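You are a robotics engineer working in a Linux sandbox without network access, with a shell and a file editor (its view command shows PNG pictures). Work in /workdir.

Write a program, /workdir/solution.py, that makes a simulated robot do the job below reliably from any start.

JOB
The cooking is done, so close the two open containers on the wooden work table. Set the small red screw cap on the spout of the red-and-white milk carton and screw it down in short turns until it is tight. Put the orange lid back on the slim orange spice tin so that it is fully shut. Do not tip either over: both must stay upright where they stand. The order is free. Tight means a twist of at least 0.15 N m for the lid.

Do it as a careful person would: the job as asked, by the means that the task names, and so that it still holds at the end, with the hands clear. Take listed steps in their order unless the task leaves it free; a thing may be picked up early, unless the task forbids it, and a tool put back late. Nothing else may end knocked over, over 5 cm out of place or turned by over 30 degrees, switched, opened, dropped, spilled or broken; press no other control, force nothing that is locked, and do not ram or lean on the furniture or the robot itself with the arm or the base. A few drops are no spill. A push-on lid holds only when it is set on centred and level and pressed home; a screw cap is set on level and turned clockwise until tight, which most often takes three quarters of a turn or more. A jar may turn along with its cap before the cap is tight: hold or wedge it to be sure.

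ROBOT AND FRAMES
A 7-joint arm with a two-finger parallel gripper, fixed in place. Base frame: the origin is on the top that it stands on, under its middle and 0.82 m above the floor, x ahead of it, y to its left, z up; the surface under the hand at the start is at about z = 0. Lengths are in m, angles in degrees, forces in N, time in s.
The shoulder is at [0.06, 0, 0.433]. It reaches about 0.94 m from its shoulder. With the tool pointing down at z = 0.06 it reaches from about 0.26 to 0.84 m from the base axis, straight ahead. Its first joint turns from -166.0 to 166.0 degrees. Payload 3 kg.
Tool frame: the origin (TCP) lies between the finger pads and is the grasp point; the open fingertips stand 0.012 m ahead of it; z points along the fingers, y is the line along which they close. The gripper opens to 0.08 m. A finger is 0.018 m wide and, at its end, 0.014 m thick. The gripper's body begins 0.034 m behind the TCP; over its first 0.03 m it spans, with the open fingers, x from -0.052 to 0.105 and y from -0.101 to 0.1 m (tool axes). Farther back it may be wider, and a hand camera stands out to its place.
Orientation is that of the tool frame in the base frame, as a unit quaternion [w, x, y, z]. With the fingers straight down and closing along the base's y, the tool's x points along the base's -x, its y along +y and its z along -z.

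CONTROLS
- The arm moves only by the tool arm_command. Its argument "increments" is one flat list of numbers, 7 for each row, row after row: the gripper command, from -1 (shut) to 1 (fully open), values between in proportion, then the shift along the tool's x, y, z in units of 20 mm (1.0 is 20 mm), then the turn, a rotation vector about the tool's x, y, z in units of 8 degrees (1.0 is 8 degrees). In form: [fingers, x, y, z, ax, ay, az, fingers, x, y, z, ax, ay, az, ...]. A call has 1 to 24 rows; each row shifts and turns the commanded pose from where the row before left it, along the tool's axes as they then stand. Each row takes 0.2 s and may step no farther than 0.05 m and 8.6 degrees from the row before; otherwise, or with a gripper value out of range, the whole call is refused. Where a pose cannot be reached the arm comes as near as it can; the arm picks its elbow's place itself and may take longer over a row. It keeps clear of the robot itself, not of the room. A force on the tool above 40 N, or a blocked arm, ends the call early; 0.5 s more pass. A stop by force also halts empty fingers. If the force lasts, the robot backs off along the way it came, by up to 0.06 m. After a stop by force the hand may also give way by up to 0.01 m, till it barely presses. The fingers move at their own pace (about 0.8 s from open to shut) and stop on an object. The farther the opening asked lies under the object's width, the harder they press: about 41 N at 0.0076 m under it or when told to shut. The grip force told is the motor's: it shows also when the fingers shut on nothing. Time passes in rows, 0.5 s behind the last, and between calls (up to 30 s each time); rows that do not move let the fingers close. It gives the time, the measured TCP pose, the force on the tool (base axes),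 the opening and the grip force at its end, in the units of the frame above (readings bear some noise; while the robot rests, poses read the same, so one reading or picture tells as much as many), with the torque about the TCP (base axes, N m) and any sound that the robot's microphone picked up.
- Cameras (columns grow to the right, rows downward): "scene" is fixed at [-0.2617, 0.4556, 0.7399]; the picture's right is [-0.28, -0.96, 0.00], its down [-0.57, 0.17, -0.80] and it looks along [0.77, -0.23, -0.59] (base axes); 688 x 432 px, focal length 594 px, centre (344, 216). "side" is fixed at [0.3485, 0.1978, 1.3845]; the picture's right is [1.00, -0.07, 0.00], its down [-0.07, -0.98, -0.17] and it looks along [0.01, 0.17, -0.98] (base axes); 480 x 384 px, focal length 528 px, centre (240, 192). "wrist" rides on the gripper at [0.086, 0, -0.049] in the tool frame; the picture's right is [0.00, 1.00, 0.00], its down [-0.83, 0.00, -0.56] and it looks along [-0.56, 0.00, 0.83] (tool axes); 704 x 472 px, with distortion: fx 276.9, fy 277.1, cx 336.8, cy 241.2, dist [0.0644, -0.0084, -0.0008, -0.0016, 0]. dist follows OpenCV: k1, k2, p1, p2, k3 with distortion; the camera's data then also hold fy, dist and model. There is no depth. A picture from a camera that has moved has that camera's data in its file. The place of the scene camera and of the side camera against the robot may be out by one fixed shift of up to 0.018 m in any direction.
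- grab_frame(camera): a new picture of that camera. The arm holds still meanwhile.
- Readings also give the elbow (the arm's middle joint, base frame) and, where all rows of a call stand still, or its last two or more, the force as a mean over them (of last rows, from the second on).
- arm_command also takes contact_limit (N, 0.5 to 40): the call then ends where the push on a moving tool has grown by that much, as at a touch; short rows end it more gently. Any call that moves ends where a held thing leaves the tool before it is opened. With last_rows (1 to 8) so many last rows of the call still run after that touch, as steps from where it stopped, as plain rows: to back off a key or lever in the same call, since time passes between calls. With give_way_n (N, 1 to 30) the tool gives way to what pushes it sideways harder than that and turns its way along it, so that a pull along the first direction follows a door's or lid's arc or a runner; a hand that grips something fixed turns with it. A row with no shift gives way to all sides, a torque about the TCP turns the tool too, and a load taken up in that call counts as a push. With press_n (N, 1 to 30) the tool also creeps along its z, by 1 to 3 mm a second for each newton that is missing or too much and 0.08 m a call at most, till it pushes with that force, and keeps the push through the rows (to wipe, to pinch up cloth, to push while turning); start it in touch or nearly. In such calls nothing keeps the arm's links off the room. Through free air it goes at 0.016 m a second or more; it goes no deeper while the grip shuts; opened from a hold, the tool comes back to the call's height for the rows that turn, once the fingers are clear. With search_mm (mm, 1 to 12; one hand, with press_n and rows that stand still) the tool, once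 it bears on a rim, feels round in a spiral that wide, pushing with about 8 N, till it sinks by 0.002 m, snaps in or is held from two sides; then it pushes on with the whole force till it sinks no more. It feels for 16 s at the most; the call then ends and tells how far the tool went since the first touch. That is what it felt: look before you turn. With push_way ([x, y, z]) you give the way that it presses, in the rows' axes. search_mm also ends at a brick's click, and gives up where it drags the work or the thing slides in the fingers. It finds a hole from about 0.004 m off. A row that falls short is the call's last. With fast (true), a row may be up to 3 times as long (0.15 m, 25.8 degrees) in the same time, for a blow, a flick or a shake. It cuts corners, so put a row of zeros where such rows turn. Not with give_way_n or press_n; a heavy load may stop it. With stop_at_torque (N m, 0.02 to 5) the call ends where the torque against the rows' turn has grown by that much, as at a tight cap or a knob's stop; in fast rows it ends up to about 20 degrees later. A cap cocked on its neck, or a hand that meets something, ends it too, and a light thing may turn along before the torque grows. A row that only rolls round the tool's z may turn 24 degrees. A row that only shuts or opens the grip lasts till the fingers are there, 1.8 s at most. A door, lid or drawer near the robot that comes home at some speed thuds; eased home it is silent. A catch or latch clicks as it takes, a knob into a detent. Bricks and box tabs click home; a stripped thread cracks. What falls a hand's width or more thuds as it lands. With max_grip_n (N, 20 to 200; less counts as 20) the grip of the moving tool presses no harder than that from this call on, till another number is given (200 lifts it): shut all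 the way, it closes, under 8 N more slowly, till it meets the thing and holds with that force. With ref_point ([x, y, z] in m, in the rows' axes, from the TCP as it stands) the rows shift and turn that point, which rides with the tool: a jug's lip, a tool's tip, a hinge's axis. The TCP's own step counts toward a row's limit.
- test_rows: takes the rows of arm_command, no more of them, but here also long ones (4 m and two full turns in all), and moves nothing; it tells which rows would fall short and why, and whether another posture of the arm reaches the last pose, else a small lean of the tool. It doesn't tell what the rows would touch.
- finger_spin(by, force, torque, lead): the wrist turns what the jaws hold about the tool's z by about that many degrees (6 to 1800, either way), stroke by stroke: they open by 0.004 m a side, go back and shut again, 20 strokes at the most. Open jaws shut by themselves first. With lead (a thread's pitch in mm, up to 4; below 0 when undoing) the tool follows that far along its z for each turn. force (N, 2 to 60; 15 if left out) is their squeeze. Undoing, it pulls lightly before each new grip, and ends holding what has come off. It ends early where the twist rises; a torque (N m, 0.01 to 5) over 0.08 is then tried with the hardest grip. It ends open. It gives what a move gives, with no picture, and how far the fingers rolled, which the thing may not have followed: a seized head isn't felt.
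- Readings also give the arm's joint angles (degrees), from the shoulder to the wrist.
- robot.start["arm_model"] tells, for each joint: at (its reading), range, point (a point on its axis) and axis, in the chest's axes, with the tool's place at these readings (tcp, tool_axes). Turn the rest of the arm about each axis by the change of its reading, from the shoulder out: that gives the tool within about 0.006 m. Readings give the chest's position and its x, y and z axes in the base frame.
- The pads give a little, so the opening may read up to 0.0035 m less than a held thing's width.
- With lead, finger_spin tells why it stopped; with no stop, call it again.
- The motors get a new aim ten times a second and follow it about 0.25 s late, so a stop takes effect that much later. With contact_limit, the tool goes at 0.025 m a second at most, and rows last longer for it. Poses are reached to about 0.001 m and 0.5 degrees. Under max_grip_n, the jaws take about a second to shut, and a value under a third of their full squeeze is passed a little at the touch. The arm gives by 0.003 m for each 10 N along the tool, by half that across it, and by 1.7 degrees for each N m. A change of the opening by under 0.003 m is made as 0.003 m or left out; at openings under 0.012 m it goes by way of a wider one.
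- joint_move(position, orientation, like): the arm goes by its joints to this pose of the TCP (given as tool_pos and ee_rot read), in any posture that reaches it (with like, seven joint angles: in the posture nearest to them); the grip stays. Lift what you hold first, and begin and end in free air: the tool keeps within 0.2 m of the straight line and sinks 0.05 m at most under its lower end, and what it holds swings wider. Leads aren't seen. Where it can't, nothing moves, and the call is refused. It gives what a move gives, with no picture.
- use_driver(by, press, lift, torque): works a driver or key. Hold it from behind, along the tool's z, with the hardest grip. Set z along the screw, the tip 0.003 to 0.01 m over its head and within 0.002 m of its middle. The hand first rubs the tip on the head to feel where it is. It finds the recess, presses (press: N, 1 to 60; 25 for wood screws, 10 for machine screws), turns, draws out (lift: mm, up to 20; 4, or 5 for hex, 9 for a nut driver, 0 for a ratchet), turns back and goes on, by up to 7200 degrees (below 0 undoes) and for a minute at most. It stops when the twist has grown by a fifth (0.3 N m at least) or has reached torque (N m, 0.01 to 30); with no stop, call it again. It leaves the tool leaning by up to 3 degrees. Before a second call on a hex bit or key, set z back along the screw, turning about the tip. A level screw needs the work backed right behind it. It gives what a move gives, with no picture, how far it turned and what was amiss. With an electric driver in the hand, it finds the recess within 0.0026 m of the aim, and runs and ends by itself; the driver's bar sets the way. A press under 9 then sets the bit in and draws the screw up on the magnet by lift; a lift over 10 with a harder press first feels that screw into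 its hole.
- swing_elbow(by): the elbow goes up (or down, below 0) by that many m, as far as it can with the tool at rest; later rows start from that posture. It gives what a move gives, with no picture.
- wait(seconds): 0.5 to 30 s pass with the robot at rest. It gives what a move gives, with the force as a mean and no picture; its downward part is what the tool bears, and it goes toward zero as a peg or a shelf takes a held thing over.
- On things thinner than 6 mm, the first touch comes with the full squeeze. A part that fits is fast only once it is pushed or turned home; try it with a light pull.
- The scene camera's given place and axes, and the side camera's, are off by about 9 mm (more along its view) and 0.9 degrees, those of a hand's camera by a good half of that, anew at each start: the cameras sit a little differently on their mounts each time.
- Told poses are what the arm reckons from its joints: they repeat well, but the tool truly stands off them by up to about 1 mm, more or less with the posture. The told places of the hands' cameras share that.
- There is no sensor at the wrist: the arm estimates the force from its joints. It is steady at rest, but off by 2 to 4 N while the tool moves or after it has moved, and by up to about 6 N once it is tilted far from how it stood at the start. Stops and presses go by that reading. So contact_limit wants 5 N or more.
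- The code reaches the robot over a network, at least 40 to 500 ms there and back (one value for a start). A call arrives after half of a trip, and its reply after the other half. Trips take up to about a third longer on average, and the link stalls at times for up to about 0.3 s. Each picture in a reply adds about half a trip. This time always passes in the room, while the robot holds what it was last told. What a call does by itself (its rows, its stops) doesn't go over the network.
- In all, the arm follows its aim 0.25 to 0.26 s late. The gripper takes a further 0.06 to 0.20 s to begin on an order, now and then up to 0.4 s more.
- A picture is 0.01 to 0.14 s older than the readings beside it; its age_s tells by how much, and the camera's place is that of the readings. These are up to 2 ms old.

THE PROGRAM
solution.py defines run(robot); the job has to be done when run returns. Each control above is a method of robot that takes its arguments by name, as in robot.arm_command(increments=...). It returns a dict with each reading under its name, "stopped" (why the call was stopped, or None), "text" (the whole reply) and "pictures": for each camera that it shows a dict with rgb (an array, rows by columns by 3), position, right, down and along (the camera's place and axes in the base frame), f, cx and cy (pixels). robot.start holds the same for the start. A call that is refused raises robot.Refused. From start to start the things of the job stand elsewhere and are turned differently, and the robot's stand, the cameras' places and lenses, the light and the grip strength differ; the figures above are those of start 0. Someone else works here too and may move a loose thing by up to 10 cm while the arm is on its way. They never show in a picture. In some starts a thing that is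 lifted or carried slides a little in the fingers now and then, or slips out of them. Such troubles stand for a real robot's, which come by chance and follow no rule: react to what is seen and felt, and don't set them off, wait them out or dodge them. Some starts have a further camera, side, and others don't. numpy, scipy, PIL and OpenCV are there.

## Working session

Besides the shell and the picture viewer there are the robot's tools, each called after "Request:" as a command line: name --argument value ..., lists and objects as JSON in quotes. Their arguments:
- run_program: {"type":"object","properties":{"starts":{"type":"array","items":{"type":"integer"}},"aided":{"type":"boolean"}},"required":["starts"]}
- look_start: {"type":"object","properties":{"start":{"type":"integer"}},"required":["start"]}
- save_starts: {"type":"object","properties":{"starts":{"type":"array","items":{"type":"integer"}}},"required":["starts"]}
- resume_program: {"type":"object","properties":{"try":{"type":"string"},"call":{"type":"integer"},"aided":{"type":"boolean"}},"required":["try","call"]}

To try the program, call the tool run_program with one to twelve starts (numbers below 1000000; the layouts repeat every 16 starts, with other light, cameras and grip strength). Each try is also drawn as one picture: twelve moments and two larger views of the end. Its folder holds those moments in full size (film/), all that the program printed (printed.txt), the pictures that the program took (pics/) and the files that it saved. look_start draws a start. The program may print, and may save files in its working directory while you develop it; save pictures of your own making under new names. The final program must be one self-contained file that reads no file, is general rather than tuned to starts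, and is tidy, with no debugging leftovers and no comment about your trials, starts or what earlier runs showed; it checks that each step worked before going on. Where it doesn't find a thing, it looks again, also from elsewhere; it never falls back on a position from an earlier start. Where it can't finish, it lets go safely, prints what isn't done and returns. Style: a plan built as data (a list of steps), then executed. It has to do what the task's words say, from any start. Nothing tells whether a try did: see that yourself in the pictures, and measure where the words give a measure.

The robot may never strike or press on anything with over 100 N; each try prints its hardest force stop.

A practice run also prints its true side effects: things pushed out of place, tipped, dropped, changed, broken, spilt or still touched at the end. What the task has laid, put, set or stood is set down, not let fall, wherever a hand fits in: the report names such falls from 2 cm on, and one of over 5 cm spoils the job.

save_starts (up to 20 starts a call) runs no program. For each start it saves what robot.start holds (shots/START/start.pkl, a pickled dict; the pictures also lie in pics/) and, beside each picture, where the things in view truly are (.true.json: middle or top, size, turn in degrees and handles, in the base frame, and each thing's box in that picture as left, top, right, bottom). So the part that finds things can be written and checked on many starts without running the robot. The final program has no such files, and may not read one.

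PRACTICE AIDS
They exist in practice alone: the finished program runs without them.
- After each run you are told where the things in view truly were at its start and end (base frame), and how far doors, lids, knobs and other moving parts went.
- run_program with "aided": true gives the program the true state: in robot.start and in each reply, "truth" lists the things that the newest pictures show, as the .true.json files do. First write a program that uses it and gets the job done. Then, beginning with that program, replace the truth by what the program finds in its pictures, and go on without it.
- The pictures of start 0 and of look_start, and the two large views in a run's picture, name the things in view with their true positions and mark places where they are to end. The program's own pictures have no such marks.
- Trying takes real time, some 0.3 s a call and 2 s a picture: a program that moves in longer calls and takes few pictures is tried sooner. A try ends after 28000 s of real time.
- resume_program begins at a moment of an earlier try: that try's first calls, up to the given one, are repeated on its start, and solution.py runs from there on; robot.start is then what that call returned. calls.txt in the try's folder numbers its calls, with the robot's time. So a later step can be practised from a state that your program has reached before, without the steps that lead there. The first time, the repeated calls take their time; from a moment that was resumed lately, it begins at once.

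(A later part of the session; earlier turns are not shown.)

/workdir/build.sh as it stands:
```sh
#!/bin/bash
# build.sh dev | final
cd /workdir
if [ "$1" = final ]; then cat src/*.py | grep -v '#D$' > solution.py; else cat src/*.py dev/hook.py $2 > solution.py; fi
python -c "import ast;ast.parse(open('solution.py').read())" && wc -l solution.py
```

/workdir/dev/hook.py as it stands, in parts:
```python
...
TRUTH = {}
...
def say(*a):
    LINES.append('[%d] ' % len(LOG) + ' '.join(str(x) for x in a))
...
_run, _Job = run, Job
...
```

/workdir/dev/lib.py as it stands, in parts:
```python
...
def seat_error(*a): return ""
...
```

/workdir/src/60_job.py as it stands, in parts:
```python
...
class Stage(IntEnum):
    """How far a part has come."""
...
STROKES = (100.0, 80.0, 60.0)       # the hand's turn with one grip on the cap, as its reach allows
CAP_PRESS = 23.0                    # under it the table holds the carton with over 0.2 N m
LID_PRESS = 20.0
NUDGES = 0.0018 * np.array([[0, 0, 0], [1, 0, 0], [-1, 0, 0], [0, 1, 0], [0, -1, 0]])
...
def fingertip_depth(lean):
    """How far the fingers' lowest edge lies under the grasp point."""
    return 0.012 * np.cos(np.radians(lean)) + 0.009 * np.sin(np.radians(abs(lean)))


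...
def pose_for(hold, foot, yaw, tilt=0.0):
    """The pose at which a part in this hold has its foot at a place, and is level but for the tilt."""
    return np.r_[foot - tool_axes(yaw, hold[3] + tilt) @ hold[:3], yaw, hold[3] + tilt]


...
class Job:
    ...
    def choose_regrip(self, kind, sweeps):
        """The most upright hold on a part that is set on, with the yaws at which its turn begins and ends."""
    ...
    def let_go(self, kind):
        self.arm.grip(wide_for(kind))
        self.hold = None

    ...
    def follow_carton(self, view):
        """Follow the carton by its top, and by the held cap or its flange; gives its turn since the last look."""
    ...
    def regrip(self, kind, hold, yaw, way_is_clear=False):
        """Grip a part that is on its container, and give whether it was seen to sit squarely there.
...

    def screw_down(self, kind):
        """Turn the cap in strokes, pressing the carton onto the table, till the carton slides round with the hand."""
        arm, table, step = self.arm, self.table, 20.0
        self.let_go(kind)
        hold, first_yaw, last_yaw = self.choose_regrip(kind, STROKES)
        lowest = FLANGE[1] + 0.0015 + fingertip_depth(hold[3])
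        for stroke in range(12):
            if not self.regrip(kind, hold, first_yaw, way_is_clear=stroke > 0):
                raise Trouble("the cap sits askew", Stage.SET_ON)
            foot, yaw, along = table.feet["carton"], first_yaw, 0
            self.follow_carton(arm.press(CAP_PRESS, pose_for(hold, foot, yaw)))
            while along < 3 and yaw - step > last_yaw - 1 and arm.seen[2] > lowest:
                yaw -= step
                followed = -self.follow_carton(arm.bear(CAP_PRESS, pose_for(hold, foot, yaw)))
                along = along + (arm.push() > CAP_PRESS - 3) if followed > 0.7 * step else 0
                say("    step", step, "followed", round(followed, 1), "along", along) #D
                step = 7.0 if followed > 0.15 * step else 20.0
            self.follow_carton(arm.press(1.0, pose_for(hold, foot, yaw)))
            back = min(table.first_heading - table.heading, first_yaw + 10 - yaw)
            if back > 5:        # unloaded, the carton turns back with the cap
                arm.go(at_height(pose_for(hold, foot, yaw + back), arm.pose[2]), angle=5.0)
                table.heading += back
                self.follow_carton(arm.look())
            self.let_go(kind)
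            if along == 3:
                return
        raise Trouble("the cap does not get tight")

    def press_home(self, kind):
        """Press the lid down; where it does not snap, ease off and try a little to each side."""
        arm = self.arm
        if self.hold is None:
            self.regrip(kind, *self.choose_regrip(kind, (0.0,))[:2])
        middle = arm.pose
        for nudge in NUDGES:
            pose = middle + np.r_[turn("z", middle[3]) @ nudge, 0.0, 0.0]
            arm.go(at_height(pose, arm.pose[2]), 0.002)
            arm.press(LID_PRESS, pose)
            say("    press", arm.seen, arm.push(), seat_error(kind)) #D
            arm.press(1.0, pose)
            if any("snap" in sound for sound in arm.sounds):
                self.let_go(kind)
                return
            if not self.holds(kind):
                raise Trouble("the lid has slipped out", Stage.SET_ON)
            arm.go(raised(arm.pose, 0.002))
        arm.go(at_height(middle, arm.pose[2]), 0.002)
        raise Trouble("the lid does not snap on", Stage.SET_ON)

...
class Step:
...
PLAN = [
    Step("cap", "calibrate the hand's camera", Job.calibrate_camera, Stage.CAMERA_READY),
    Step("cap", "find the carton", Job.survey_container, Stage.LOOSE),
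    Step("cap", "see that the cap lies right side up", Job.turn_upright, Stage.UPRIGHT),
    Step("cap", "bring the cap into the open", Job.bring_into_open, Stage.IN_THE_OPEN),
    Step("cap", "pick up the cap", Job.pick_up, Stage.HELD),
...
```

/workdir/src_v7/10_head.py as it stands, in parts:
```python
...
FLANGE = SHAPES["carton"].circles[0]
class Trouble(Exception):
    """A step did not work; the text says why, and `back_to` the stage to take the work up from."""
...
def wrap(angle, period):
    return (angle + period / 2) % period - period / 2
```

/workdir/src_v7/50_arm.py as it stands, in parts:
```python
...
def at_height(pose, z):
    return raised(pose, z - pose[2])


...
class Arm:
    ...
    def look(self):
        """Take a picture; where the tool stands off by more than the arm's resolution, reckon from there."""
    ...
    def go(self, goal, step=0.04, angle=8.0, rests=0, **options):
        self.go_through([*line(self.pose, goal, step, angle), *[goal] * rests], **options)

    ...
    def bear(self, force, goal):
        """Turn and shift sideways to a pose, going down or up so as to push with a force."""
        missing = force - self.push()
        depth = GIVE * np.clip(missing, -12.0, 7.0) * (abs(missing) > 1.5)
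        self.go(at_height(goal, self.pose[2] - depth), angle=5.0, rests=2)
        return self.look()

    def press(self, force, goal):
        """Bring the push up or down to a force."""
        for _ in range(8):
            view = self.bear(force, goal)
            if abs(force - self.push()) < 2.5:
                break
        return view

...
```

```bash
cd /workdir && for d in 030_start58 030_start61 025_start24 030_start59 038_start109; do echo == $d; sed -n '/STEP screw the cap/,/STEP find the tin/p' runs/$d/dbg.txt | grep -E "heading|STEP check" | cut -c1-200 | tail -10; done; ls shots | head -80 | tr '\n' ' '; cat dev/x_seat.py | head -20
```

```text
== 030_start58
[157]       heading 4.1 0.62 tool [  0.3338   0.2032   0.2069 106.0378  -0.088 ] 22.5 0.1 part [0.334, 0.203, 0.197] tilt 0 cont [0.333, 0.203] yaw 3.0 tilt 0 rel -84.0
[159]       heading 3.9 0.61 tool [ 0.3337  0.2025  0.2066 86.4411  0.1523] 21.4 -0.1 part [0.334, 0.203, 0.197] tilt 0 cont [0.333, 0.203] yaw 3.0 tilt 0 rel -104.0
[161]       heading 3.4 0.66 tool [ 0.3338  0.2022  0.2065 66.4848  0.2617] 23.2 -0.17 part [0.334, 0.203, 0.196] tilt 0 cont [0.334, 0.203] yaw 3.0 tilt 0 rel -126.0
[163]       heading 86.8 0.55 tool [ 0.3344  0.2047  0.2061 46.3618  0.3479] 20.4 0.04 part [0.335, 0.205, 0.196] tilt 0 cont [0.335, 0.205] yaw -4.0 tilt 0 rel -138.0
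[165]       heading 81.8 0.53 tool [ 0.3358  0.2025  0.2064 39.5144  0.6573] 22.2 -0.03 part [0.336, 0.203, 0.196] tilt 0 cont [0.337, 0.203] yaw -9.0 tilt 0 rel -140.0
[167]       heading 74.9 0.68 tool [ 0.3333  0.2015  0.2064 31.9752  0.456 ] 21.9 -0.23 part [0.334, 0.202, 0.196] tilt 0 cont [0.335, 0.201] yaw -16.0 tilt 1 rel -140.0
[169]       heading 68.4 0.64 tool [ 0.3323  0.201   0.2065 25.2178 -0.1382] 23.4 -0.15 part [0.333, 0.201, 0.196] tilt 0 cont [0.333, 0.201] yaw -22.0 tilt 0 rel -141.0
[177]       heading 67.8 0.72 tool [ 0.333   0.2029  0.2065 25.0615 -0.455 ] 2.7 -0.16 part [0.334, 0.203, 0.197] tilt 1 cont [0.333, 0.202] yaw -23.0 tilt 1 rel -140.0
[179]       heading 4.6 0.56 tool [ 0.3339  0.2037  0.2063 51.6447  0.0771] 4.8 -0.09 part [0.334, 0.204, 0.196] tilt 0 cont [0.334, 0.204] yaw 4.0 tilt 0 rel -140.0
[180] STEP check the cap 249.5
== 030_start61
[166]       heading 5.9 0.59 tool [  0.3147   0.3736   0.207  124.7884  -0.0101] 21.0 0.2 part [0.314, 0.375, 0.197] tilt 0 cont [0.314, 0.374] yaw -84.0 tilt 0 rel 133.0
[168]       heading 5.8 0.39 tool [  0.3146   0.3739   0.2066 104.9269   0.0128] 20.3 0.27 part [0.314, 0.375, 0.197] tilt 0 cont [0.314, 0.375] yaw -84.0 tilt 0 rel 113.0
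[170]       heading 6.3 0.44 tool [ 0.3142  0.3743  0.2064 84.9067 -0.1038] 23.1 0.2 part [0.314, 0.375, 0.196] tilt 0 cont [0.314, 0.375] yaw -84.0 tilt 0 rel 93.0
[172]       heading 0.6 0.64 tool [ 0.3138  0.3752  0.2062 65.4771  0.2016] 18.9 0.21 part [0.314, 0.376, 0.196] tilt 0 cont [0.314, 0.376] yaw -89.0 tilt 0 rel 78.0
[174]       heading 83.7 0.65 tool [ 0.3152  0.3753  0.2065 58.0933  0.1521] 20.5 0.25 part [0.316, 0.376, 0.196] tilt 1 cont [0.316, 0.377] yaw -96.0 tilt 1 rel 78.0
[176]       heading -11.6 0.65 tool [ 0.3156  0.3737  0.2063 51.1002  0.2465] 23.4 0.22 part [0.316, 0.375, 0.196] tilt 1 cont [0.317, 0.375] yaw -102.0 tilt 1 rel 77.0
[178]       heading 71.3 0.59 tool [ 0.3142  0.3724  0.206  44.0438  0.2953] 22.9 0.21 part [0.315, 0.373, 0.197] tilt 1 cont [0.317, 0.373] yaw -109.0 tilt 1 rel 77.0
[186]       heading 70.4 0.65 tool [ 0.3135  0.374   0.2063 44.0143 -0.4414] 3.1 0.19 part [0.315, 0.375, 0.197] tilt 1 cont [0.316, 0.374] yaw -110.0 tilt 1 rel 77.0
[188]       heading 4.5 0.4 tool [ 0.3134  0.374   0.2062 68.1454 -0.7058] 1.6 0.07 part [0.314, 0.376, 0.197] tilt 1 cont [0.314, 0.378] yaw -86.0 tilt 1 rel 76.0
[189] STEP check the cap 195.9
== 025_start24
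[137]       heading 17.6 0.67 tool [  0.2121   0.3005   0.2073 129.5605  -0.473 ] 21.0 -0.16 part [0.212, 0.3, 0.197] tilt 0 cont [0.212, 0.3] yaw -162.0 tilt 0 rel 40.0
[139]       heading 18.1 0.62 tool [  0.2117   0.3002   0.2071 109.3634  -0.4843] 20.2 -0.2 part [0.212, 0.3, 0.197] tilt 0 cont [0.212, 0.3] yaw -162.0 tilt 0 rel 20.0
[141]       heading 18.1 0.65 tool [ 0.2118  0.3006  0.207  90.0555  0.2479] 23.5 -0.11 part [0.212, 0.3, 0.196] tilt 0 cont [0.212, 0.3] yaw -162.0 tilt 0 rel 1.0
[143]       heading 10.2 0.59 tool [ 0.212   0.3024  0.2066 70.2643  0.5315] 21.9 0.1 part [0.213, 0.302, 0.196] tilt 0 cont [0.212, 0.302] yaw -170.0 tilt 0 rel -11.0
[145]       heading 3.8 0.6 tool [ 0.2129  0.3007  0.2069 63.3025  0.6606] 20.0 0.09 part [0.214, 0.3, 0.196] tilt 0 cont [0.214, 0.301] yaw -176.0 tilt 0 rel -12.0
[147]       heading -3.7 0.62 tool [ 0.2117  0.2983  0.207  55.885   0.3001] 22.5 -0.02 part [0.212, 0.298, 0.196] tilt 1 cont [0.213, 0.298] yaw 176.0 tilt 1 rel -12.0
[149]       heading -10.2 0.52 tool [ 0.2103  0.299   0.2071 48.9885 -0.1434] 24.1 -0.01 part [0.211, 0.299, 0.196] tilt 1 cont [0.211, 0.297] yaw 169.0 tilt 1 rel -11.0
[151]       heading -17.2 0.53 tool [ 0.2101  0.3008  0.2069 41.7726 -0.2423] 25.7 -0.09 part [0.211, 0.3, 0.196] tilt 1 cont [0.21, 0.299] yaw 162.0 tilt 1 rel -12.0
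[157]       heading -19.1 0.59 tool [ 0.2111  0.2988  0.207  41.8511 -0.5118] 3.2 -0.11 part [0.211, 0.298, 0.196] tilt 1 cont [0.21, 0.299] yaw 162.0 tilt 1 rel -12.0
[159] STEP check the cap 138.5
== 030_start59
[161]       heading 77.3 0.7 tool [  0.3843   0.4845   0.2064 106.559    0.394 ] 20.8 -0.18 part [0.385, 0.484, 0.197] tilt 0 cont [0.385, 0.484] yaw -103.0 tilt 0 rel 8.0
[163]       heading 77.3 0.64 tool [ 0.3843  0.4846  0.2061 86.5677  0.5457] 20.2 0.11 part [0.385, 0.484, 0.196] tilt 0 cont [0.385, 0.484] yaw -103.0 tilt 0 rel -12.0
[165]       heading 73.3 0.7 tool [ 0.3838  0.4855  0.2059 66.7538  0.2592] 23.2 -0.2 part [0.384, 0.485, 0.196] tilt 0 cont [0.384, 0.485] yaw -107.0 tilt 0 rel -27.0
[167]       heading 71.0 0.69 tool [ 0.3844  0.4856  0.2062 60.2115  0.2405] 22.2 0.07 part [0.385, 0.485, 0.196] tilt 0 cont [0.385, 0.485] yaw -109.0 tilt 0 rel -32.0
[169]       heading 64.0 0.68 tool [ 0.3856  0.4832  0.2059 52.7992  0.3919] 22.8 -0.16 part [0.386, 0.483, 0.196] tilt 0 cont [0.386, 0.483] yaw -116.0 tilt 0 rel -32.0
[171]       heading 56.9 0.69 tool [ 0.3837  0.4826  0.2058 45.7557  0.0086] 24.8 -0.29 part [0.384, 0.482, 0.196] tilt 0 cont [0.384, 0.482] yaw -123.0 tilt 0 rel -32.0
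[173]       heading 49.9 0.69 tool [ 0.382   0.4841  0.2062 38.9327 -0.1398] 22.8 0.12 part [0.383, 0.484, 0.196] tilt 0 cont [0.382, 0.483] yaw -130.0 tilt 1 rel -32.0
[185]       heading 47.7 0.69 tool [ 0.3846  0.4841  0.2063 38.8163 -0.5794] 1.8 -0.07 part [0.385, 0.484, 0.197] tilt 1 cont [0.383, 0.484] yaw -132.0 tilt 1 rel -32.0
[187]       heading 77.6 0.68 tool [ 0.3839  0.4843  0.206  68.9034 -0.4161] 3.7 -0.26 part [0.385, 0.484, 0.196] tilt 1 cont [0.384, 0.484] yaw -102.0 tilt 0 rel -33.0
[188] STEP check the cap 167.7
== 038_start109
[206]       heading 5.0 0.66 tool [  0.3119   0.373    0.2068 124.992    0.6064] 22.6 -0.02 
[208]       heading 4.4 0.67 tool [  0.312    0.3733   0.2068 105.3292   0.454 ] 21.5 -0.03 
[210]       heading 4.4 0.58 tool [ 0.312   0.3736  0.2066 85.3014  0.634 ] 21.2 0.02 
[212]       heading -0.6 0.71 tool [ 0.3122  0.3749  0.2064 65.4004  0.1246] 20.0 0.21 
[214]       heading -8.0 0.72 tool [ 0.3134  0.3741  0.2063 58.0861  0.5355] 20.5 0.07 
[216]       heading -14.8 0.67 tool [ 0.3128  0.3711  0.2065 50.9043  0.4486] 21.5 0.09 
[218]       heading -22.4 0.65 tool [ 0.3108  0.3715  0.2065 43.9307  0.1286] 26.5 0.24 
[226]       heading -23.0 0.66 tool [ 0.311   0.3726  0.2068 43.8307 -0.2341] 3.4 0.14 
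[228]       heading 4.8 0.62 tool [ 0.3108  0.3734  0.2063 72.1496 -0.2802] 2.6 0.06 
[229] STEP check the cap 217.1
0 1 10 1000 11 12 13 14 15 16 17 18 19 2 20 20001 21 22 23 24 25 26 27 28 29 3 30 300002 31 32 33 34 35 36 37 38 39 4 40 400003 41 42 43 44 45 46 47 5 555555 6 7 777777 8 888888 9 999999 @dev
def run(robot):
    job = resumed(robot, 6, '016_start6'); arm = job.arm; arm.opening = 0.0
    job.hold = np.array([0.0, 0, 0.0137, -0.24]); yaw = 31.3
    job.hold_bias = np.array([-0.0007, -0.0003, -0.0001, -1.0])
    foot = np.array([0.7873, 0.0868, 0.0])
    low = -turn('z', yaw)[:, 0]
    def st(tag):
        say(tag, 'foot', (job.held_foot() - foot) @ turn('z', yaw) * 1000, 'F', arm.reading.get('mean force', arm.reading['wrist_force']), seat_error('lid'))
    def tp(aim, x, z, tilt):
        return pose_for(job.hold + [0, 0, 0, tilt], aim + 0.001 * x * low + (0.107 + 0.001 * z) * UP, yaw)
    for tilt in (0, 6):
      for dx, dy in ((0, 0), (1.5, 0), (-1.5, 0), (0, 1.5), (0, -1.5), (2.5, 0), (-2.5, 0), (0, 2.5), (0, -2.5)):
        view = arm.look(); job.follow_hold(view, 'lid'); foot, _, a = measure(view, 'tin', foot); foot[2] = 0
        say('   tin', foot, a)
        aim = foot + 0.001 * turn('z', yaw) @ [dx, dy, 0]
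        if tilt:
            arm.settle(tp(aim, 2.5, 6, tilt))
            way = [arm.pose, tp(aim, 2.5, 0, tilt), tp(aim, -1.2, -0.5, tilt), tp(aim, -0.3, -2, 0)]
            arm.send(np.vstack([line(a, b, 0.001, 2.0) for a, b in zip(way, way[1:])]))
```

```bash
cd /workdir && cat > dev/x_torque2.py <<'E'

# practice only: back the cap off, then see how near its stop each way of turning brings it
_check = _Job.check_closed
def experiment(self, kind):
    arm = self.arm
    hold, first, last = self.choose_regrip(kind, STROKES)
    rel = lambda: TRUTH['lid']['yaw'] - TRUTH['milk carton']['yaw']
    def grab(yaw, force):
        self.table.feet['carton'] = np.array(TRUTH['milk carton']['centre']) * [1, 1, 0]
        self.regrip(kind, hold, yaw, way_is_clear=True)
        foot = self.table.feet['carton']
        arm.press(force, pose_for(hold, foot, yaw))
        return foot
    def release(foot, yaw):
        arm.press(1.0, pose_for(hold, foot, yaw))
        back = wrap(home - TRUTH['milk carton']['yaw'], 360)
        arm.go(at_height(pose_for(hold, foot, yaw + back), arm.pose[2]), angle=5.0); arm.look()
        self.let_go(kind)
    home = TRUTH['milk carton']['yaw']
    foot = grab(first, 25)
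    arm.go(at_height(pose_for(hold, foot, first - 40), arm.pose[2]), angle=20.0, rests=2, fast=True); arm.look()
    stop = rel(); say('EXP stop', stop, arm.reading['torque'], seat_error(kind))
    release(foot, first - 40)
    for force in (8, 14):
        for angle in (0, 5.0, 12.0, 24.0):
            foot = grab(first - 50, 23)
            by = 36 - wrap(rel() - stop, 360)
            arm.bear(23, pose_for(hold, foot, first - 50 + by))
            loose = wrap(rel() - stop, 360)
            arm.press(1.0, pose_for(hold, foot, first - 50 + by)); self.let_go(kind)
            got = []
            for stroke in range(2):
                foot, sweep = grab(first, force), (60, 24)[stroke]
                push = arm.push()
                if angle:
                    arm.go(at_height(pose_for(hold, foot, first - sweep), arm.pose[2]), angle=angle, rests=2, **({'fast': True} if angle > 8 else {})); arm.look()
                else:
                    for yaw in np.linspace(first, first - sweep, 1 + int(sweep / 7))[1:]:
                        arm.bear(force, pose_for(hold, foot, yaw))
                got.append((round(push), round(arm.push()), wrap(rel() - stop, 360), TRUTH['milk carton']['tilt']))
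                release(foot, first - sweep)
            say('EXP force', force, 'row', angle, 'from', loose, '(push, push after, short of stop, tilt)', got, 'after', wrap(rel() - stop, 360))
PLAN[:] = PLAN[:8] + [Step('cap', 'experiment', experiment, Stage.CHECKED)]
E
./build.sh dev dev/x_torque2.py
```

```text
1591 solution.py
```

Request:
run_program --starts '[58,61,24]' --aided true

```text
start 58: the program ran to its end; ended at 981 s after 817 calls; force stops 0; side effects: none; picture: runs/040_start58/film.png
truly, at the start (base frame, m): milk carton middle [0.334, 0.202, 0.099], turned 4.0 degrees; cinnamon tin middle [0.615, 0.515, 0.054], turned -111.0 degrees; coffee mill wheel middle [0.669, -0.047, 0.183], turned to 0.0 degrees (shut 0.0, open 360.0); almond cracker lever middle [0.563, -0.309, 0.231], turned to -0.0 degrees (shut 0.0, open 80.0); unshelled almond middle [0.453, 0.069, 0.015], turned -135.0 degrees; unshelled almond middle [0.416, 0.034, 0.015], turned -131.0 degrees; unshelled almond middle [0.384, -0.001, 0.015], turned -143.0 degrees; unshelled almond middle [0.393, 0.059, 0.015], turned -145.0 degrees; unshelled almond middle [0.425, 0.095, 0.015], turned -137.0 degrees; unshelled almond middle [0.36, 0.026, 0.015], turned -143.0 degrees; almond basket middle [0.392, 0.06, 0.015], turned -135.0 degrees; unshelled almond middle [0.401, 0.117, 0.015], turned -131.0 degrees; unshelled almond middle [0.367, 0.083, 0.015], turned -131.0 degrees; unshelled almond middle [0.335, 0.052, 0.015], turned -126.0 degrees; glazed bowl middle [0.506, 0.202, 0.025], turned -42.0 degrees
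truly, at the end (base frame, m): milk carton middle [0.329, 0.205, 0.099], turned 3.0 degrees; cinnamon tin middle [0.615, 0.515, 0.054], turned -111.0 degrees; lid middle [0.329, 0.205, 0.196], turned -145.0 degrees; unshelled almond middle [0.401, 0.117, 0.015], turned -131.0 degrees; unshelled almond middle [0.367, 0.083, 0.015], turned -131.0 degrees; unshelled almond middle [0.425, 0.095, 0.015], turned -137.0 degrees; unshelled almond middle [0.335, 0.052, 0.015], turned -126.0 degrees; unshelled almond middle [0.393, 0.059, 0.015], turned -145.0 degrees; glazed bowl middle [0.506, 0.202, 0.025], turned -42.0 degrees; almond basket middle [0.392, 0.06, 0.015], turned -135.0 degrees; unshelled almond middle [0.36, 0.026, 0.015], turned -143.0 degrees; unshelled almond middle [0.453, 0.069, 0.015], turned -135.0 degrees; unshelled almond middle [0.384, -0.001, 0.015], turned -143.0 degrees; small clay dish middle [0.262, -0.035, 0.015], turned 135.0 degrees; green-banded coffee cup middle [0.609, 0.275, 0.029], turned 165.0 degrees; coffee mill wheel middle [0.669, -0.047, 0.183], turned to 0.0 degrees (shut 0.0, open 360.0)
truly, parts that move: coffee mill wheel turns from 0 (shut) to 360 (open) degrees: 0 at the start, 0 to 0 on the way, 0 at the end; almond cracker lever turns from 0 (shut) to 80 (open) degrees: -0 at the start, -0 to -0 on the way, -0 at the end; left table drawer slides from 0 (shut) to 328 (open) mm: 0 at the start, 0 to 0 on the way, 0 at the end
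Both containers are closed.

start 61: the program ran to its end; ended at 681 s after 836 calls; force stops 0; side effects: none; picture: runs/040_start61/film.png
truly, at the start (base frame, m): milk carton middle [0.314, 0.373, 0.099], turned -85.0 degrees; cinnamon tin middle [0.458, 0.432, 0.054], turned 161.0 degrees; lid middle [0.41, 0.297, 0.006], turned 135.0 degrees
truly, at the end (base frame, m): milk carton middle [0.312, 0.368, 0.099], turned -85.0 degrees; cinnamon tin middle [0.458, 0.432, 0.054], turned 161.0 degrees; lid middle [0.312, 0.368, 0.196], turned -21.0 degrees; cinnamon tin lid middle [0.488, 0.516, 0.007], turned 135.0 degrees; glazed bowl middle [0.506, 0.202, 0.025], turned -42.0 degrees; unshelled almond middle [0.401, 0.117, 0.015], turned -131.0 degrees; unshelled almond middle [0.367, 0.083, 0.015], turned -131.0 degrees; unshelled almond middle [0.425, 0.095, 0.015], turned -137.0 degrees; green-banded coffee cup middle [0.609, 0.275, 0.029], turned 165.0 degrees; unshelled almond middle [0.335, 0.052, 0.015], turned -126.0 degrees; unshelled almond middle [0.393, 0.059, 0.015], turned -145.0 degrees; almond basket middle [0.392, 0.06, 0.015], turned -135.0 degrees; unshelled almond middle [0.453, 0.069, 0.015], turned -135.0 degrees; unshelled almond middle [0.36, 0.026, 0.015], turned -143.0 degrees
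truly, parts that move: left table drawer slides from 0 (shut) to 328 (open) mm: 0 at the start, 0 to 0 on the way, 0 at the end
Both containers are closed.

start 24: the program ran to its end; ended at 623 s after 782 calls; force stops 0; side effects: none; picture: runs/040_start24/film.png
truly, at the start (base frame, m): milk carton middle [0.211, 0.299, 0.099], turned -161.0 degrees; cinnamon tin middle [0.535, 0.544, 0.054], turned 160.0 degrees; glazed bowl middle [0.47, 0.166, 0.025], turned -42.0 degrees; coffee mill wheel middle [0.633, -0.082, 0.183], turned to 0.0 degrees (shut 0.0, open 360.0); unshelled almond middle [0.389, 0.06, 0.015], turned -137.0 degrees; unshelled almond middle [0.366, 0.082, 0.015], turned -131.0 degrees; unshelled almond middle [0.418, 0.034, 0.015], turned -135.0 degrees; unshelled almond middle [0.358, 0.024, 0.015], turned -145.0 degrees; unshelled almond middle [0.331, 0.048, 0.015], turned -131.0 degrees; unshelled almond middle [0.38, -0.001, 0.015], turned -131.0 degrees; almond basket middle [0.357, 0.025, 0.015], turned -135.0 degrees; lid middle [0.375, 0.262, 0.006], turned 135.0 degrees; unshelled almond middle [0.299, 0.017, 0.015], turned -126.0 degrees; green-banded coffee cup middle [0.574, 0.239, 0.029], turned 165.0 degrees; unshelled almond middle [0.325, -0.009, 0.015], turned -143.0 degrees; unshelled almond middle [0.348, -0.036, 0.015], turned -143.0 degrees
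truly, at the end (base frame, m): milk carton middle [0.214, 0.297, 0.099], turned -162.0 degrees; cinnamon tin middle [0.535, 0.544, 0.054], turned 160.0 degrees; lid middle [0.214, 0.297, 0.196], turned 177.0 degrees; unshelled almond middle [0.331, 0.048, 0.015], turned -131.0 degrees; glazed bowl middle [0.47, 0.166, 0.025], turned -42.0 degrees; unshelled almond middle [0.299, 0.017, 0.015], turned -126.0 degrees; cinnamon tin lid middle [0.453, 0.481, 0.007], turned 135.0 degrees; unshelled almond middle [0.358, 0.024, 0.015], turned -145.0 degrees; almond basket middle [0.357, 0.025, 0.015], turned -135.0 degrees; unshelled almond middle [0.325, -0.009, 0.015], turned -143.0 degrees
truly, parts that move: coffee mill wheel turns from 0 (shut) to 360 (open) degrees: 0 at the start, 0 to 0 on the way, 0 at the end; left table drawer slides from 0 (shut) to 328 (open) mm: 0 at the start, 0 to 0 on the way, 0 at the end
Both containers are closed.
```

```bash
cd /workdir && for d in runs/040_*; do echo == $d; grep -E "STEP screw" -A6 $d/dbg.txt | grep -E "rel" | head -1 | sed 's/.*rel/first rel/';  grep -B3 "STEP experiment" $d/dbg.txt | grep rel | tail -1 | sed 's/.*rel/end rel/'; grep -E "EXP|HEARD|PRINT|Error" $d/dbg.txt | cut -c1-200 | tail -14; done
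```

```text
== runs/040_start24
first rel -122.0
end rel -32.0
[223] EXP stop -32.0 [0.05, -0.14, 0.04] part [0.214, 0.301, 0.196] tilt 0 cont [0.214, 0.301] yaw 161.0 tilt 0 rel -32.0
[309] EXP force 8 row 0 from 25.0 (push, push after, short of stop, tilt) [(6, 7, 10.0, 0), (6, 7, 9.0, 0)] after 10.0
[372] EXP force 8 row 5.0 from 36.0 (push, push after, short of stop, tilt) [(8, 4, 11.0, 0), (6, 7, 11.0, 0)] after 11.0
[431] EXP force 8 row 12.0 from 26.0 (push, push after, short of stop, tilt) [(6, 5, 16.0, 0), (6, 8, 15.0, 0)] after 16.0
[490] EXP force 8 row 24.0 from 36.0 (push, push after, short of stop, tilt) [(7, 6, 15.0, 0), (6, 5, 15.0, 0)] after 15.0
[575] EXP force 14 row 0 from 33.0 (push, push after, short of stop, tilt) [(14, 16, 0.0, 0), (14, 16, 0.0, 0)] after 0.0
[642] EXP force 14 row 5.0 from 10.0 (push, push after, short of stop, tilt) [(15, 13, 4.0, 0), (14, 13, 1.0, 0)] after 2.0
[703] EXP force 14 row 12.0 from 14.0 (push, push after, short of stop, tilt) [(12, 11, 12.0, 0), (13, 12, 10.0, 0)] after 11.0
[772] EXP force 14 row 24.0 from 31.0 (push, push after, short of stop, tilt) [(12, 10, 11.0, 0), (13, 12, 11.0, 0)] after 11.0
[782] PRINT Both containers are closed.
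== runs/040_start58
first rel 120.0
end rel -149.0
[246] EXP stop 210.0 [-0.12, 0.23, -0.11] part [0.335, 0.203, 0.196] tilt 0 cont [0.335, 0.203] yaw -36.0 tilt 0 rel -150.0
[328] EXP force 8 row 0 from 27.0 (push, push after, short of stop, tilt) [(6, 9, 6.0, 0), (6, 6, 6.0, 0)] after 6.0
[391] EXP force 8 row 5.0 from 32.0 (push, push after, short of stop, tilt) [(6, 6, 14.0, 0), (7, 6, 13.0, 0)] after 13.0
[450] EXP force 8 row 12.0 from 26.0 (push, push after, short of stop, tilt) [(6, 5, 17.0, 0), (6, 5, 17.0, 0)] after 18.0
[505] EXP force 8 row 24.0 from 33.0 (push, push after, short of stop, tilt) [(6, 4, 16.0, 0), (9, 7, 15.0, 0)] after 14.0
[596] EXP force 14 row 0 from 34.0 (push, push after, short of stop, tilt) [(14, 13, 4.0, 0), (12, 15, 3.0, 0)] after 2.0
[665] EXP force 14 row 5.0 from 26.0 (push, push after, short of stop, tilt) [(14, 14, 3.0, 0), (14, 13, 1.0, 0)] after 1.0
[740] EXP force 14 row 12.0 from 29.0 (push, push after, short of stop, tilt) [(13, 12, 12.0, 0), (12, 11, 11.0, 0)] after 11.0
[807] EXP force 14 row 24.0 from 24.0 (push, push after, short of stop, tilt) [(14, 11, 1.0, 0), (12, 11, 2.0, 0)] after 2.0
[817] PRINT Both containers are closed.
== runs/040_start61
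first rel -34.0
end rel 63.0
[223] EXP stop 55.0 [-0.22, 0.21, 0.57] part [0.314, 0.375, 0.196] tilt 0 cont [0.314, 0.375] yaw -112.0 tilt 0 rel 55.0
[323] EXP force 8 row 0 from 28.0 (push, push after, short of stop, tilt) [(7, 8, 10.0, 0), (6, 10, 10.0, 0)] after 10.0
[392] EXP force 8 row 5.0 from 33.0 (push, push after, short of stop, tilt) [(7, 6, 12.0, 0), (8, 5, 11.0, 0)] after 11.0
[451] EXP force 8 row 12.0 from 22.0 (push, push after, short of stop, tilt) [(8, 8, 10.0, 0), (6, 5, 10.0, 0)] after 10.0
[516] EXP force 8 row 24.0 from 30.0 (push, push after, short of stop, tilt) [(8, 7, 15.0, 0), (6, 4, 16.0, 0)] after 17.0
[611] EXP force 14 row 0 from 35.0 (push, push after, short of stop, tilt) [(13, 12, 4.0, 0), (13, 12, 2.0, 0)] after 1.0
[688] EXP force 14 row 5.0 from 27.0 (push, push after, short of stop, tilt) [(12, 11, 9.0, 0), (12, 12, 2.0, 0)] after 3.0
[757] EXP force 14 row 12.0 from 15.0 (push, push after, short of stop, tilt) [(13, 12, 3.0, 0), (12, 12, 0.0, 0)] after 1.0
[826] EXP force 14 row 24.0 from 34.0 (push, push after, short of stop, tilt) [(12, 11, 10.0, 0), (14, 11, 10.0, 0)] after 9.0
[836] PRINT Both containers are closed.
```

```bash
cd /workdir && python - <<'E'
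p='src/60_job.py'; s=open(p).read()
old=s[s.index('    def screw_down(self, kind):'):s.index('    def press_home(self, kind):')]
new='''    def twist(self, hold, yaws, short_steps):
        """Turn the gripped cap from one yaw to another, pressing the carton onto the table.

        Gives whether the stroke ended with the carton sliding round with the hand, which is then turned back.
        """
        arm, table, (yaw, last_yaw) = self.arm, self.table, yaws
        foot, lowest = table.feet["carton"], FLANGE[1] + 0.0015 + fingertip_depth(hold[3])
        step, along = SHORT_STEP if short_steps else LONG_STEP, 0
        self.follow_carton(arm.press(CAP_PRESS, pose_for(hold, foot, yaw)))
        while along < 3 and yaw - step > last_yaw - 1 and arm.seen[2] > lowest:
            yaw -= step
            followed = -self.follow_carton(arm.bear(CAP_PRESS, pose_for(hold, foot, yaw)))
            along = along + (arm.push() > CAP_PRESS - 3) if followed > 0.7 * step else 0
            say("    step", step, "followed", round(followed, 1), "along", along) #D
            step = SHORT_STEP if short_steps or followed > 0.15 * step else LONG_STEP
        self.follow_carton(arm.press(1.0, pose_for(hold, foot, yaw)))
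        back = min(table.first_heading - table.heading, yaws[0] + 10 - yaw)
        if back > 5:        # unloaded, the carton turns back with the cap
            arm.go(at_height(pose_for(hold, foot, yaw + back), arm.pose[2]), angle=5.0)
            table.heading += back
            self.follow_carton(arm.look())
        return along == 3

    def screw_down(self, kind):
        """Turn the cap in strokes. It is tight once the pressed carton has slid along in three of them.

        A carton that rocks slides early, so the later strokes begin anew from rest and go in short steps.
        """
        self.let_go(kind)
        (hold, *yaws), slides, short_steps = self.choose_regrip(kind, STROKES), 0, False
        for stroke in range(16):
            if not self.regrip(kind, hold, yaws[0], way_is_clear=stroke > 0):
                raise Trouble("the cap sits askew", Stage.SET_ON)
            slides += self.twist(hold, yaws, short_steps=slides > 0 or stroke * (yaws[0] - yaws[1]) > 230)
            self.let_go(kind)
            if slides == 3:
                return
        raise Trouble("the cap does not get tight")

'''
new=new.replace("(hold, *yaws), slides, short_steps = self.choose_regrip(kind, STROKES), 0, False","(hold, *yaws), slides = self.choose_regrip(kind, STROKES), 0")
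new=new.replace("short_steps=slides > 0 or stroke * (yaws[0] - yaws[1]) > 230)","short_steps=slides > 0)")
s=s.replace(old,new)
s=s.replace('''CAP_PRESS = 23.0                    # under it the table holds the carton with over 0.2 N m
''','''LONG_STEP, SHORT_STEP = 20.0, 7.0   # and from one look to the next
CAP_PRESS = 23.0                    # under it the table holds the carton with about 0.2 N m
''')
open(p,'w').write(s)
E
./build.sh dev
```

```text
1560 solution.py
```

Request:
run_program --starts '[58,61,24,59,62,57,38,36,50,45]' --aided true

```text
start 58: the program ran to its end; ended at 476 s after 378 calls; force stops 0; side effects: none; picture: runs/041_start58/film.png
truly, at the start (base frame, m): milk carton middle [0.334, 0.202, 0.099], turned 4.0 degrees; cinnamon tin middle [0.615, 0.515, 0.054], turned -111.0 degrees; coffee mill wheel middle [0.669, -0.047, 0.183], turned to 0.0 degrees (shut 0.0, open 360.0); almond cracker lever middle [0.563, -0.309, 0.231], turned to -0.0 degrees (shut 0.0, open 80.0); unshelled almond middle [0.453, 0.069, 0.015], turned -135.0 degrees; unshelled almond middle [0.416, 0.034, 0.015], turned -131.0 degrees; unshelled almond middle [0.384, -0.001, 0.015], turned -143.0 degrees; unshelled almond middle [0.393, 0.059, 0.015], turned -145.0 degrees; unshelled almond middle [0.425, 0.095, 0.015], turned -137.0 degrees; unshelled almond middle [0.36, 0.026, 0.015], turned -143.0 degrees; almond basket middle [0.392, 0.06, 0.015], turned -135.0 degrees; unshelled almond middle [0.401, 0.117, 0.015], turned -131.0 degrees; unshelled almond middle [0.367, 0.083, 0.015], turned -131.0 degrees; unshelled almond middle [0.335, 0.052, 0.015], turned -126.0 degrees; glazed bowl middle [0.506, 0.202, 0.025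], turned -42.0 degrees
truly, at the end (base frame, m): milk carton middle [0.336, 0.202, 0.099], turned 4.0 degrees; cinnamon tin middle [0.614, 0.513, 0.054], turned -113.0 degrees; cinnamon tin lid middle [0.614, 0.513, 0.103], turned 146.0 degrees; chocolate box middle [0.725, 0.421, 0.05], turned -127.0 degrees; noodle box middle [0.817, 0.499, 0.06], turned -141.0 degrees; green-banded coffee cup middle [0.609, 0.275, 0.029], turned 165.0 degrees; brass weight middle [0.849, 0.304, 0.018], turned -135.0 degrees; brass weight middle [0.88, 0.336, 0.022], turned -135.0 degrees; brass weight middle [0.824, 0.279, 0.014], turned -135.0 degrees; lid middle [0.336, 0.202, 0.196], turned -143.0 degrees; glazed bowl middle [0.506, 0.202, 0.025], turned -42.0 degrees; brass weight middle [0.919, 0.375, 0.03], turned -135.0 degrees
truly, parts that move: coffee mill wheel turns from 0 (shut) to 360 (open) degrees: 0 at the start, 0 to 0 on the way, 0 at the end; almond cracker lever turns from 0 (shut) to 80 (open) degrees: -0 at the start, -0 to -0 on the way, -0 at the end; left table drawer slides from 0 (shut) to 328 (open) mm: 0 at the start, 0 to 0 on the way, 0 at the end
Could not pick up the cap: the arm did not get there: stopped in row 6: the held thing left the tool; the commanded pose is now the measured one
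Both containers are closed.

start 61: the program ran to its end; ended at 348 s after 396 calls; force stops 0; side effects: none; picture: runs/041_start61/film.png
truly, at the start (base frame, m): milk carton middle [0.314, 0.373, 0.099], turned -85.0 degrees; cinnamon tin middle [0.458, 0.432, 0.054], turned 161.0 degrees; lid middle [0.41, 0.297, 0.006], turned 135.0 degrees
truly, at the end (base frame, m): milk carton middle [0.315, 0.37, 0.099], turned -85.0 degrees; cinnamon tin middle [0.456, 0.431, 0.054], turned 161.0 degrees; lid middle [0.315, 0.37, 0.196], turned -32.0 degrees; cinnamon tin lid middle [0.456, 0.431, 0.103], turned -15.0 degrees; green-banded coffee cup middle [0.609, 0.275, 0.029], turned 165.0 degrees; glazed bowl middle [0.506, 0.202, 0.025], turned -42.0 degrees; chocolate box middle [0.725, 0.421, 0.05], turned -127.0 degrees; unshelled almond middle [0.401, 0.117, 0.015], turned -131.0 degrees; left table drawer middle [0.499, 0.398, -0.13], slid to 0.0 (shut 0.0, open 0.328); noodle box middle [0.817, 0.499, 0.06], turned -141.0 degrees; unshelled almond middle [0.425, 0.095, 0.015], turned -137.0 degrees
truly, parts that move: left table drawer slides from 0 (shut) to 328 (open) mm: 0 at the start, 0 to 0 on the way, 0 at the end
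Both containers are closed.

start 24: the program ran to its end; ended at 322 s after 385 calls; force stops 0; side effects: none; picture: runs/041_start24/film.png
truly, at the start (base frame, m): milk carton middle [0.211, 0.299, 0.099], turned -161.0 degrees; cinnamon tin middle [0.535, 0.544, 0.054], turned 160.0 degrees; glazed bowl middle [0.47, 0.166, 0.025], turned -42.0 degrees; coffee mill wheel middle [0.633, -0.082, 0.183], turned to 0.0 degrees (shut 0.0, open 360.0); unshelled almond middle [0.389, 0.06, 0.015], turned -137.0 degrees; unshelled almond middle [0.366, 0.082, 0.015], turned -131.0 degrees; unshelled almond middle [0.418, 0.034, 0.015], turned -135.0 degrees; unshelled almond middle [0.358, 0.024, 0.015], turned -145.0 degrees; unshelled almond middle [0.331, 0.048, 0.015], turned -131.0 degrees; unshelled almond middle [0.38, -0.001, 0.015], turned -131.0 degrees; almond basket middle [0.357, 0.025, 0.015], turned -135.0 degrees; lid middle [0.375, 0.262, 0.006], turned 135.0 degrees; unshelled almond middle [0.299, 0.017, 0.015], turned -126.0 degrees; green-banded coffee cup middle [0.574, 0.239, 0.029], turned 165.0 degrees; unshelled almond middle [0.325, -0.009, 0.015], turned -143.0 degrees; unshelled almond middle [0.348, -0.036, 0.015], turned -143.0 degrees
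truly, at the end (base frame, m): milk carton middle [0.211, 0.296, 0.099], turned -162.0 degrees; cinnamon tin middle [0.535, 0.544, 0.054], turned 160.0 degrees; cinnamon tin lid middle [0.535, 0.544, 0.103], turned 121.0 degrees; chocolate box middle [0.689, 0.385, 0.05], turned -127.0 degrees; noodle box middle [0.781, 0.463, 0.06], turned -141.0 degrees; green-banded coffee cup middle [0.574, 0.239, 0.029], turned 165.0 degrees; lid middle [0.211, 0.296, 0.196], turned -48.0 degrees
truly, parts that move: coffee mill wheel turns from 0 (shut) to 360 (open) degrees: 0 at the start, 0 to 0 on the way, 0 at the end; left table drawer slides from 0 (shut) to 328 (open) mm: 0 at the start, 0 to 0 on the way, 0 at the end
Could not set the cap on the spout: the arm did not get there: stopped in row 2: the held thing left the tool; the commanded pose is now the measured one
Both containers are closed.

start 59: the program ran to its end; ended at 304 s after 355 calls; force stops 0; side effects: none; picture: runs/041_start59/film.png
truly, at the start (base frame, m): milk carton middle [0.385, 0.484, 0.099], turned -102.0 degrees; cinnamon tin middle [0.467, 0.427, 0.054], turned 126.0 degrees
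truly, at the end (base frame, m): milk carton middle [0.386, 0.481, 0.099], turned -103.0 degrees; cinnamon tin middle [0.465, 0.426, 0.054], turned 125.0 degrees; lid middle [0.386, 0.481, 0.196], turned -141.0 degrees; cinnamon tin lid middle [0.465, 0.426, 0.103], turned 71.0 degrees; green-banded coffee cup middle [0.609, 0.275, 0.029], turned 165.0 degrees; glazed bowl middle [0.506, 0.202, 0.025], turned -42.0 degrees; chocolate box middle [0.725, 0.421, 0.05], turned -127.0 degrees; unshelled almond middle [0.401, 0.117, 0.015], turned -131.0 degrees; noodle box middle [0.817, 0.499, 0.06], turned -141.0 degrees; left table drawer middle [0.499, 0.398, -0.13], slid to 0.0 (shut 0.0, open 0.328); unshelled almond middle [0.425, 0.095, 0.015], turned -137.0 degrees
truly, parts that move: left table drawer slides from 0 (shut) to 328 (open) mm: 0 at the start, 0 to 0 on the way, 0 at the end
Both containers are closed.

start 62: the program ran to its end; ended at 469 s after 416 calls; force stops 0; side effects: none; picture: runs/041_start62/film.png
truly, at the start (base frame, m): milk carton middle [0.561, 0.489, 0.099], turned 49.0 degrees; cinnamon tin middle [0.531, 0.595, 0.054], turned 88.0 degrees
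truly, at the end (base frame, m): milk carton middle [0.56, 0.485, 0.099], turned 49.0 degrees; cinnamon tin middle [0.53, 0.594, 0.054], turned 87.0 degrees; lid middle [0.56, 0.485, 0.196], turned -150.0 degrees; cinnamon tin lid middle [0.53, 0.594, 0.103], turned 53.0 degrees; chocolate box middle [0.689, 0.385, 0.05], turned -127.0 degrees; noodle box middle [0.781, 0.463, 0.06], turned -141.0 degrees
truly, parts that move: left table drawer slides from 0 (shut) to 328 (open) mm: 0 at the start, 0 to 0 on the way, 0 at the end
Both containers are closed.

start 57: the program ran to its end; ended at 357 s after 385 calls; force stops 0; side effects: none; picture: runs/041_start57/film.png
truly, at the start (base frame, m): milk carton middle [0.421, 0.284, 0.099], turned 86.0 degrees; cinnamon tin middle [0.53, 0.348, 0.054], turned 157.0 degrees; cinnamon tin lid middle [0.417, 0.445, 0.007], turned 135.0 degrees; lid middle [0.339, 0.226, 0.006], turned 135.0 degrees
truly, at the end (base frame, m): milk carton middle [0.416, 0.281, 0.099], turned 85.0 degrees; cinnamon tin middle [0.529, 0.347, 0.054], turned 157.0 degrees; lid middle [0.416, 0.281, 0.196], turned -82.0 degrees; cinnamon tin lid middle [0.529, 0.347, 0.103], turned 109.0 degrees; chocolate box middle [0.654, 0.35, 0.05], turned -127.0 degrees; green-banded coffee cup middle [0.538, 0.204, 0.029], turned 165.0 degrees; noodle box middle [0.746, 0.428, 0.06], turned -141.0 degrees; glazed bowl middle [0.435, 0.131, 0.025], turned -42.0 degrees; brass weight middle [0.753, 0.209, 0.014], turned -135.0 degrees; brass weight middle [0.778, 0.233, 0.018], turned -135.0 degrees; brass weight middle [0.81, 0.265, 0.022], turned -135.0 degrees; brass weight middle [0.849, 0.304, 0.03], turned -135.0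 degrees
Both containers are closed.

start 38: the program ran to its end; ended at 397 s after 414 calls; force stops 0; side effects: none; picture: runs/041_start38/film.png
truly, at the start (base frame, m): milk carton middle [0.316, -0.052, 0.099], turned -6.0 degrees; cinnamon tin middle [0.787, 0.086, 0.054], turned 102.0 degrees
truly, at the end (base frame, m): milk carton middle [0.315, -0.052, 0.099], turned -7.0 degrees; cinnamon tin middle [0.786, 0.087, 0.054], turned 102.0 degrees; cinnamon tin lid middle [0.786, 0.087, 0.103], turned 94.0 degrees; noodle box middle [0.83, -0.225, 0.06], turned 174.0 degrees; chocolate box middle [0.71, -0.215, 0.05], turned -172.0 degrees
Both containers are closed.

start 36: the program ran to its end; ended at 588 s after 490 calls; force stops 0; side effects: none; picture: runs/041_start36/film.png
truly, at the start (base frame, m): milk carton middle [0.188, 0.256, 0.099], turned -81.0 degrees; cinnamon tin middle [0.298, 0.387, 0.054], turned 115.0 degrees; coffee mill wheel middle [0.598, -0.117, 0.183], turned to 0.0 degrees (shut 0.0, open 360.0); glazed bowl middle [0.435, 0.131, 0.025], turned -42.0 degrees; green-banded coffee cup middle [0.538, 0.204, 0.029], turned 165.0 degrees; unshelled almond middle [0.382, -0.002, 0.015], turned -135.0 degrees; right balance pan middle [0.809, -0.004, 0.112], slid to -0.0 (shut -0.012, open 0.012); unshelled almond middle [0.354, 0.025, 0.015], turned -137.0 degrees; unshelled almond middle [0.33, 0.047, 0.015], turned -131.0 degrees; unshelled almond middle [0.345, -0.036, 0.015], turned -131.0 degrees; unshelled almond middle [0.322, -0.012, 0.015], turned -145.0 degrees
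truly, at the end (base frame, m): milk carton middle [0.188, 0.257, 0.099], turned -81.0 degrees; cinnamon tin middle [0.298, 0.388, 0.054], turned 114.0 degrees; cinnamon tin lid middle [0.298, 0.388, 0.103], turned 140.0 degrees; lid middle [0.188, 0.257, 0.196], turned 163.0 degrees; glazed bowl middle [0.435, 0.131, 0.025], turned -42.0 degrees; green-banded coffee cup middle [0.538, 0.204, 0.029], turned 165.0 degrees; chocolate box middle [0.654, 0.35, 0.05], turned -127.0 degrees; unshelled almond middle [0.33, 0.047, 0.015], turned -131.0 degrees
truly, parts that move: coffee mill wheel turns from 0 (shut) to 360 (open) degrees: 0 at the start, 0 to 0 on the way, 0 at the end; right balance pan slides from -12 (shut) to 12 (open) mm: -0 at the start, -0 to -0 on the way, -0 at the end; left table drawer slides from 0 (shut) to 328 (open) mm: 0 at the start, 0 to 0 on the way, 0 at the end
Both containers are closed.

start 50: the program ran to its end; ended at 356 s after 385 calls; force stops 0; side effects: none; picture: runs/041_start50/film.png
truly, at the start (base frame, m): milk carton middle [0.506, 0.337, 0.099], turned -120.0 degrees; cinnamon tin middle [0.619, 0.479, 0.054], turned 134.0 degrees; coffee mill wheel middle [0.633, -0.082, 0.183], turned to 0.0 degrees (shut 0.0, open 360.0); glazed bowl middle [0.47, 0.166, 0.025], turned -42.0 degrees; unshelled almond middle [0.389, 0.06, 0.015], turned -137.0 degrees; unshelled almond middle [0.418, 0.034, 0.015], turned -135.0 degrees; unshelled almond middle [0.366, 0.082, 0.015], turned -131.0 degrees; unshelled almond middle [0.358, 0.024, 0.015], turned -145.0 degrees; unshelled almond middle [0.38, -0.001, 0.015], turned -131.0 degrees; unshelled almond middle [0.331, 0.048, 0.015],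 turned -131.0 degrees; almond basket middle [0.357, 0.025, 0.015], turned -135.0 degrees; green-banded coffee cup middle [0.574, 0.239, 0.029], turned 165.0 degrees; unshelled almond middle [0.325, -0.009, 0.015], turned -143.0 degrees; unshelled almond middle [0.299, 0.017, 0.015], turned -126.0 degrees; unshelled almond middle [0.348, -0.036, 0.015], turned -143.0 degrees; lid middle [0.375, 0.262, 0.006], turned 135.0 degrees
truly, at the end (base frame, m): milk carton middle [0.503, 0.335, 0.099], turned -120.0 degrees; cinnamon tin middle [0.617, 0.478, 0.054], turned 134.0 degrees; cinnamon tin lid middle [0.617, 0.478, 0.103], turned 114.0 degrees; lid middle [0.503, 0.335, 0.196], turned -72.0 degrees; chocolate box middle [0.689, 0.385, 0.05], turned -127.0 degrees; noodle box middle [0.781, 0.463, 0.06], turned -141.0 degrees; green-banded coffee cup middle [0.574, 0.239, 0.029], turned 165.0 degrees; brass weight middle [0.845, 0.301, 0.022], turned -135.0 degrees; brass weight middle [0.813, 0.269, 0.018], turned -135.0 degrees; brass weight middle [0.884, 0.339, 0.03], turned -135.0 degrees; brass weight middle [0.788, 0.244, 0.014], turned -135.0 degrees; brass weight middle [0.93, 0.385, 0.038], turned -135.0 degrees; glazed bowl middle [0.47, 0.166, 0.025], turned -42.0 degrees
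truly, parts that move: coffee mill wheel turns from 0 (shut) to 360 (open) degrees: 0 at the start, 0 to 0 on the way, 0 at the end; left table drawer slides from 0 (shut) to 328 (open) mm: 0 at the start, 0 to 0 on the way, 0 at the end
Both containers are closed.

start 45: the program ran to its end; ended at 465 s after 353 calls; force stops 0; side effects: none; picture: runs/041_start45/film.png
truly, at the start (base frame, m): milk carton middle [0.314, 0.373, 0.099], turned -85.0 degrees; cinnamon tin middle [0.458, 0.432, 0.054], turned 161.0 degrees; cinnamon tin lid middle [0.488, 0.516, 0.007], turned 135.0 degrees; lid middle [0.41, 0.297, 0.006], turned 135.0 degrees
truly, at the end (base frame, m): milk carton middle [0.315, 0.37, 0.099], turned -86.0 degrees; cinnamon tin middle [0.457, 0.431, 0.054], turned 160.0 degrees; lid middle [0.315, 0.37, 0.196], turned -41.0 degrees; cinnamon tin lid middle [0.457, 0.431, 0.103], turned -15.0 degrees; green-banded coffee cup middle [0.609, 0.275, 0.029], turned 165.0 degrees; glazed bowl middle [0.506, 0.202, 0.025], turned -42.0 degrees; chocolate box middle [0.725, 0.421, 0.05], turned -127.0 degrees; unshelled almond middle [0.401, 0.117, 0.015], turned -131.0 degrees; noodle box middle [0.817, 0.499, 0.06], turned -141.0 degrees; unshelled almond middle [0.425, 0.095, 0.015], turned -137.0 degrees
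Both containers are closed.
```

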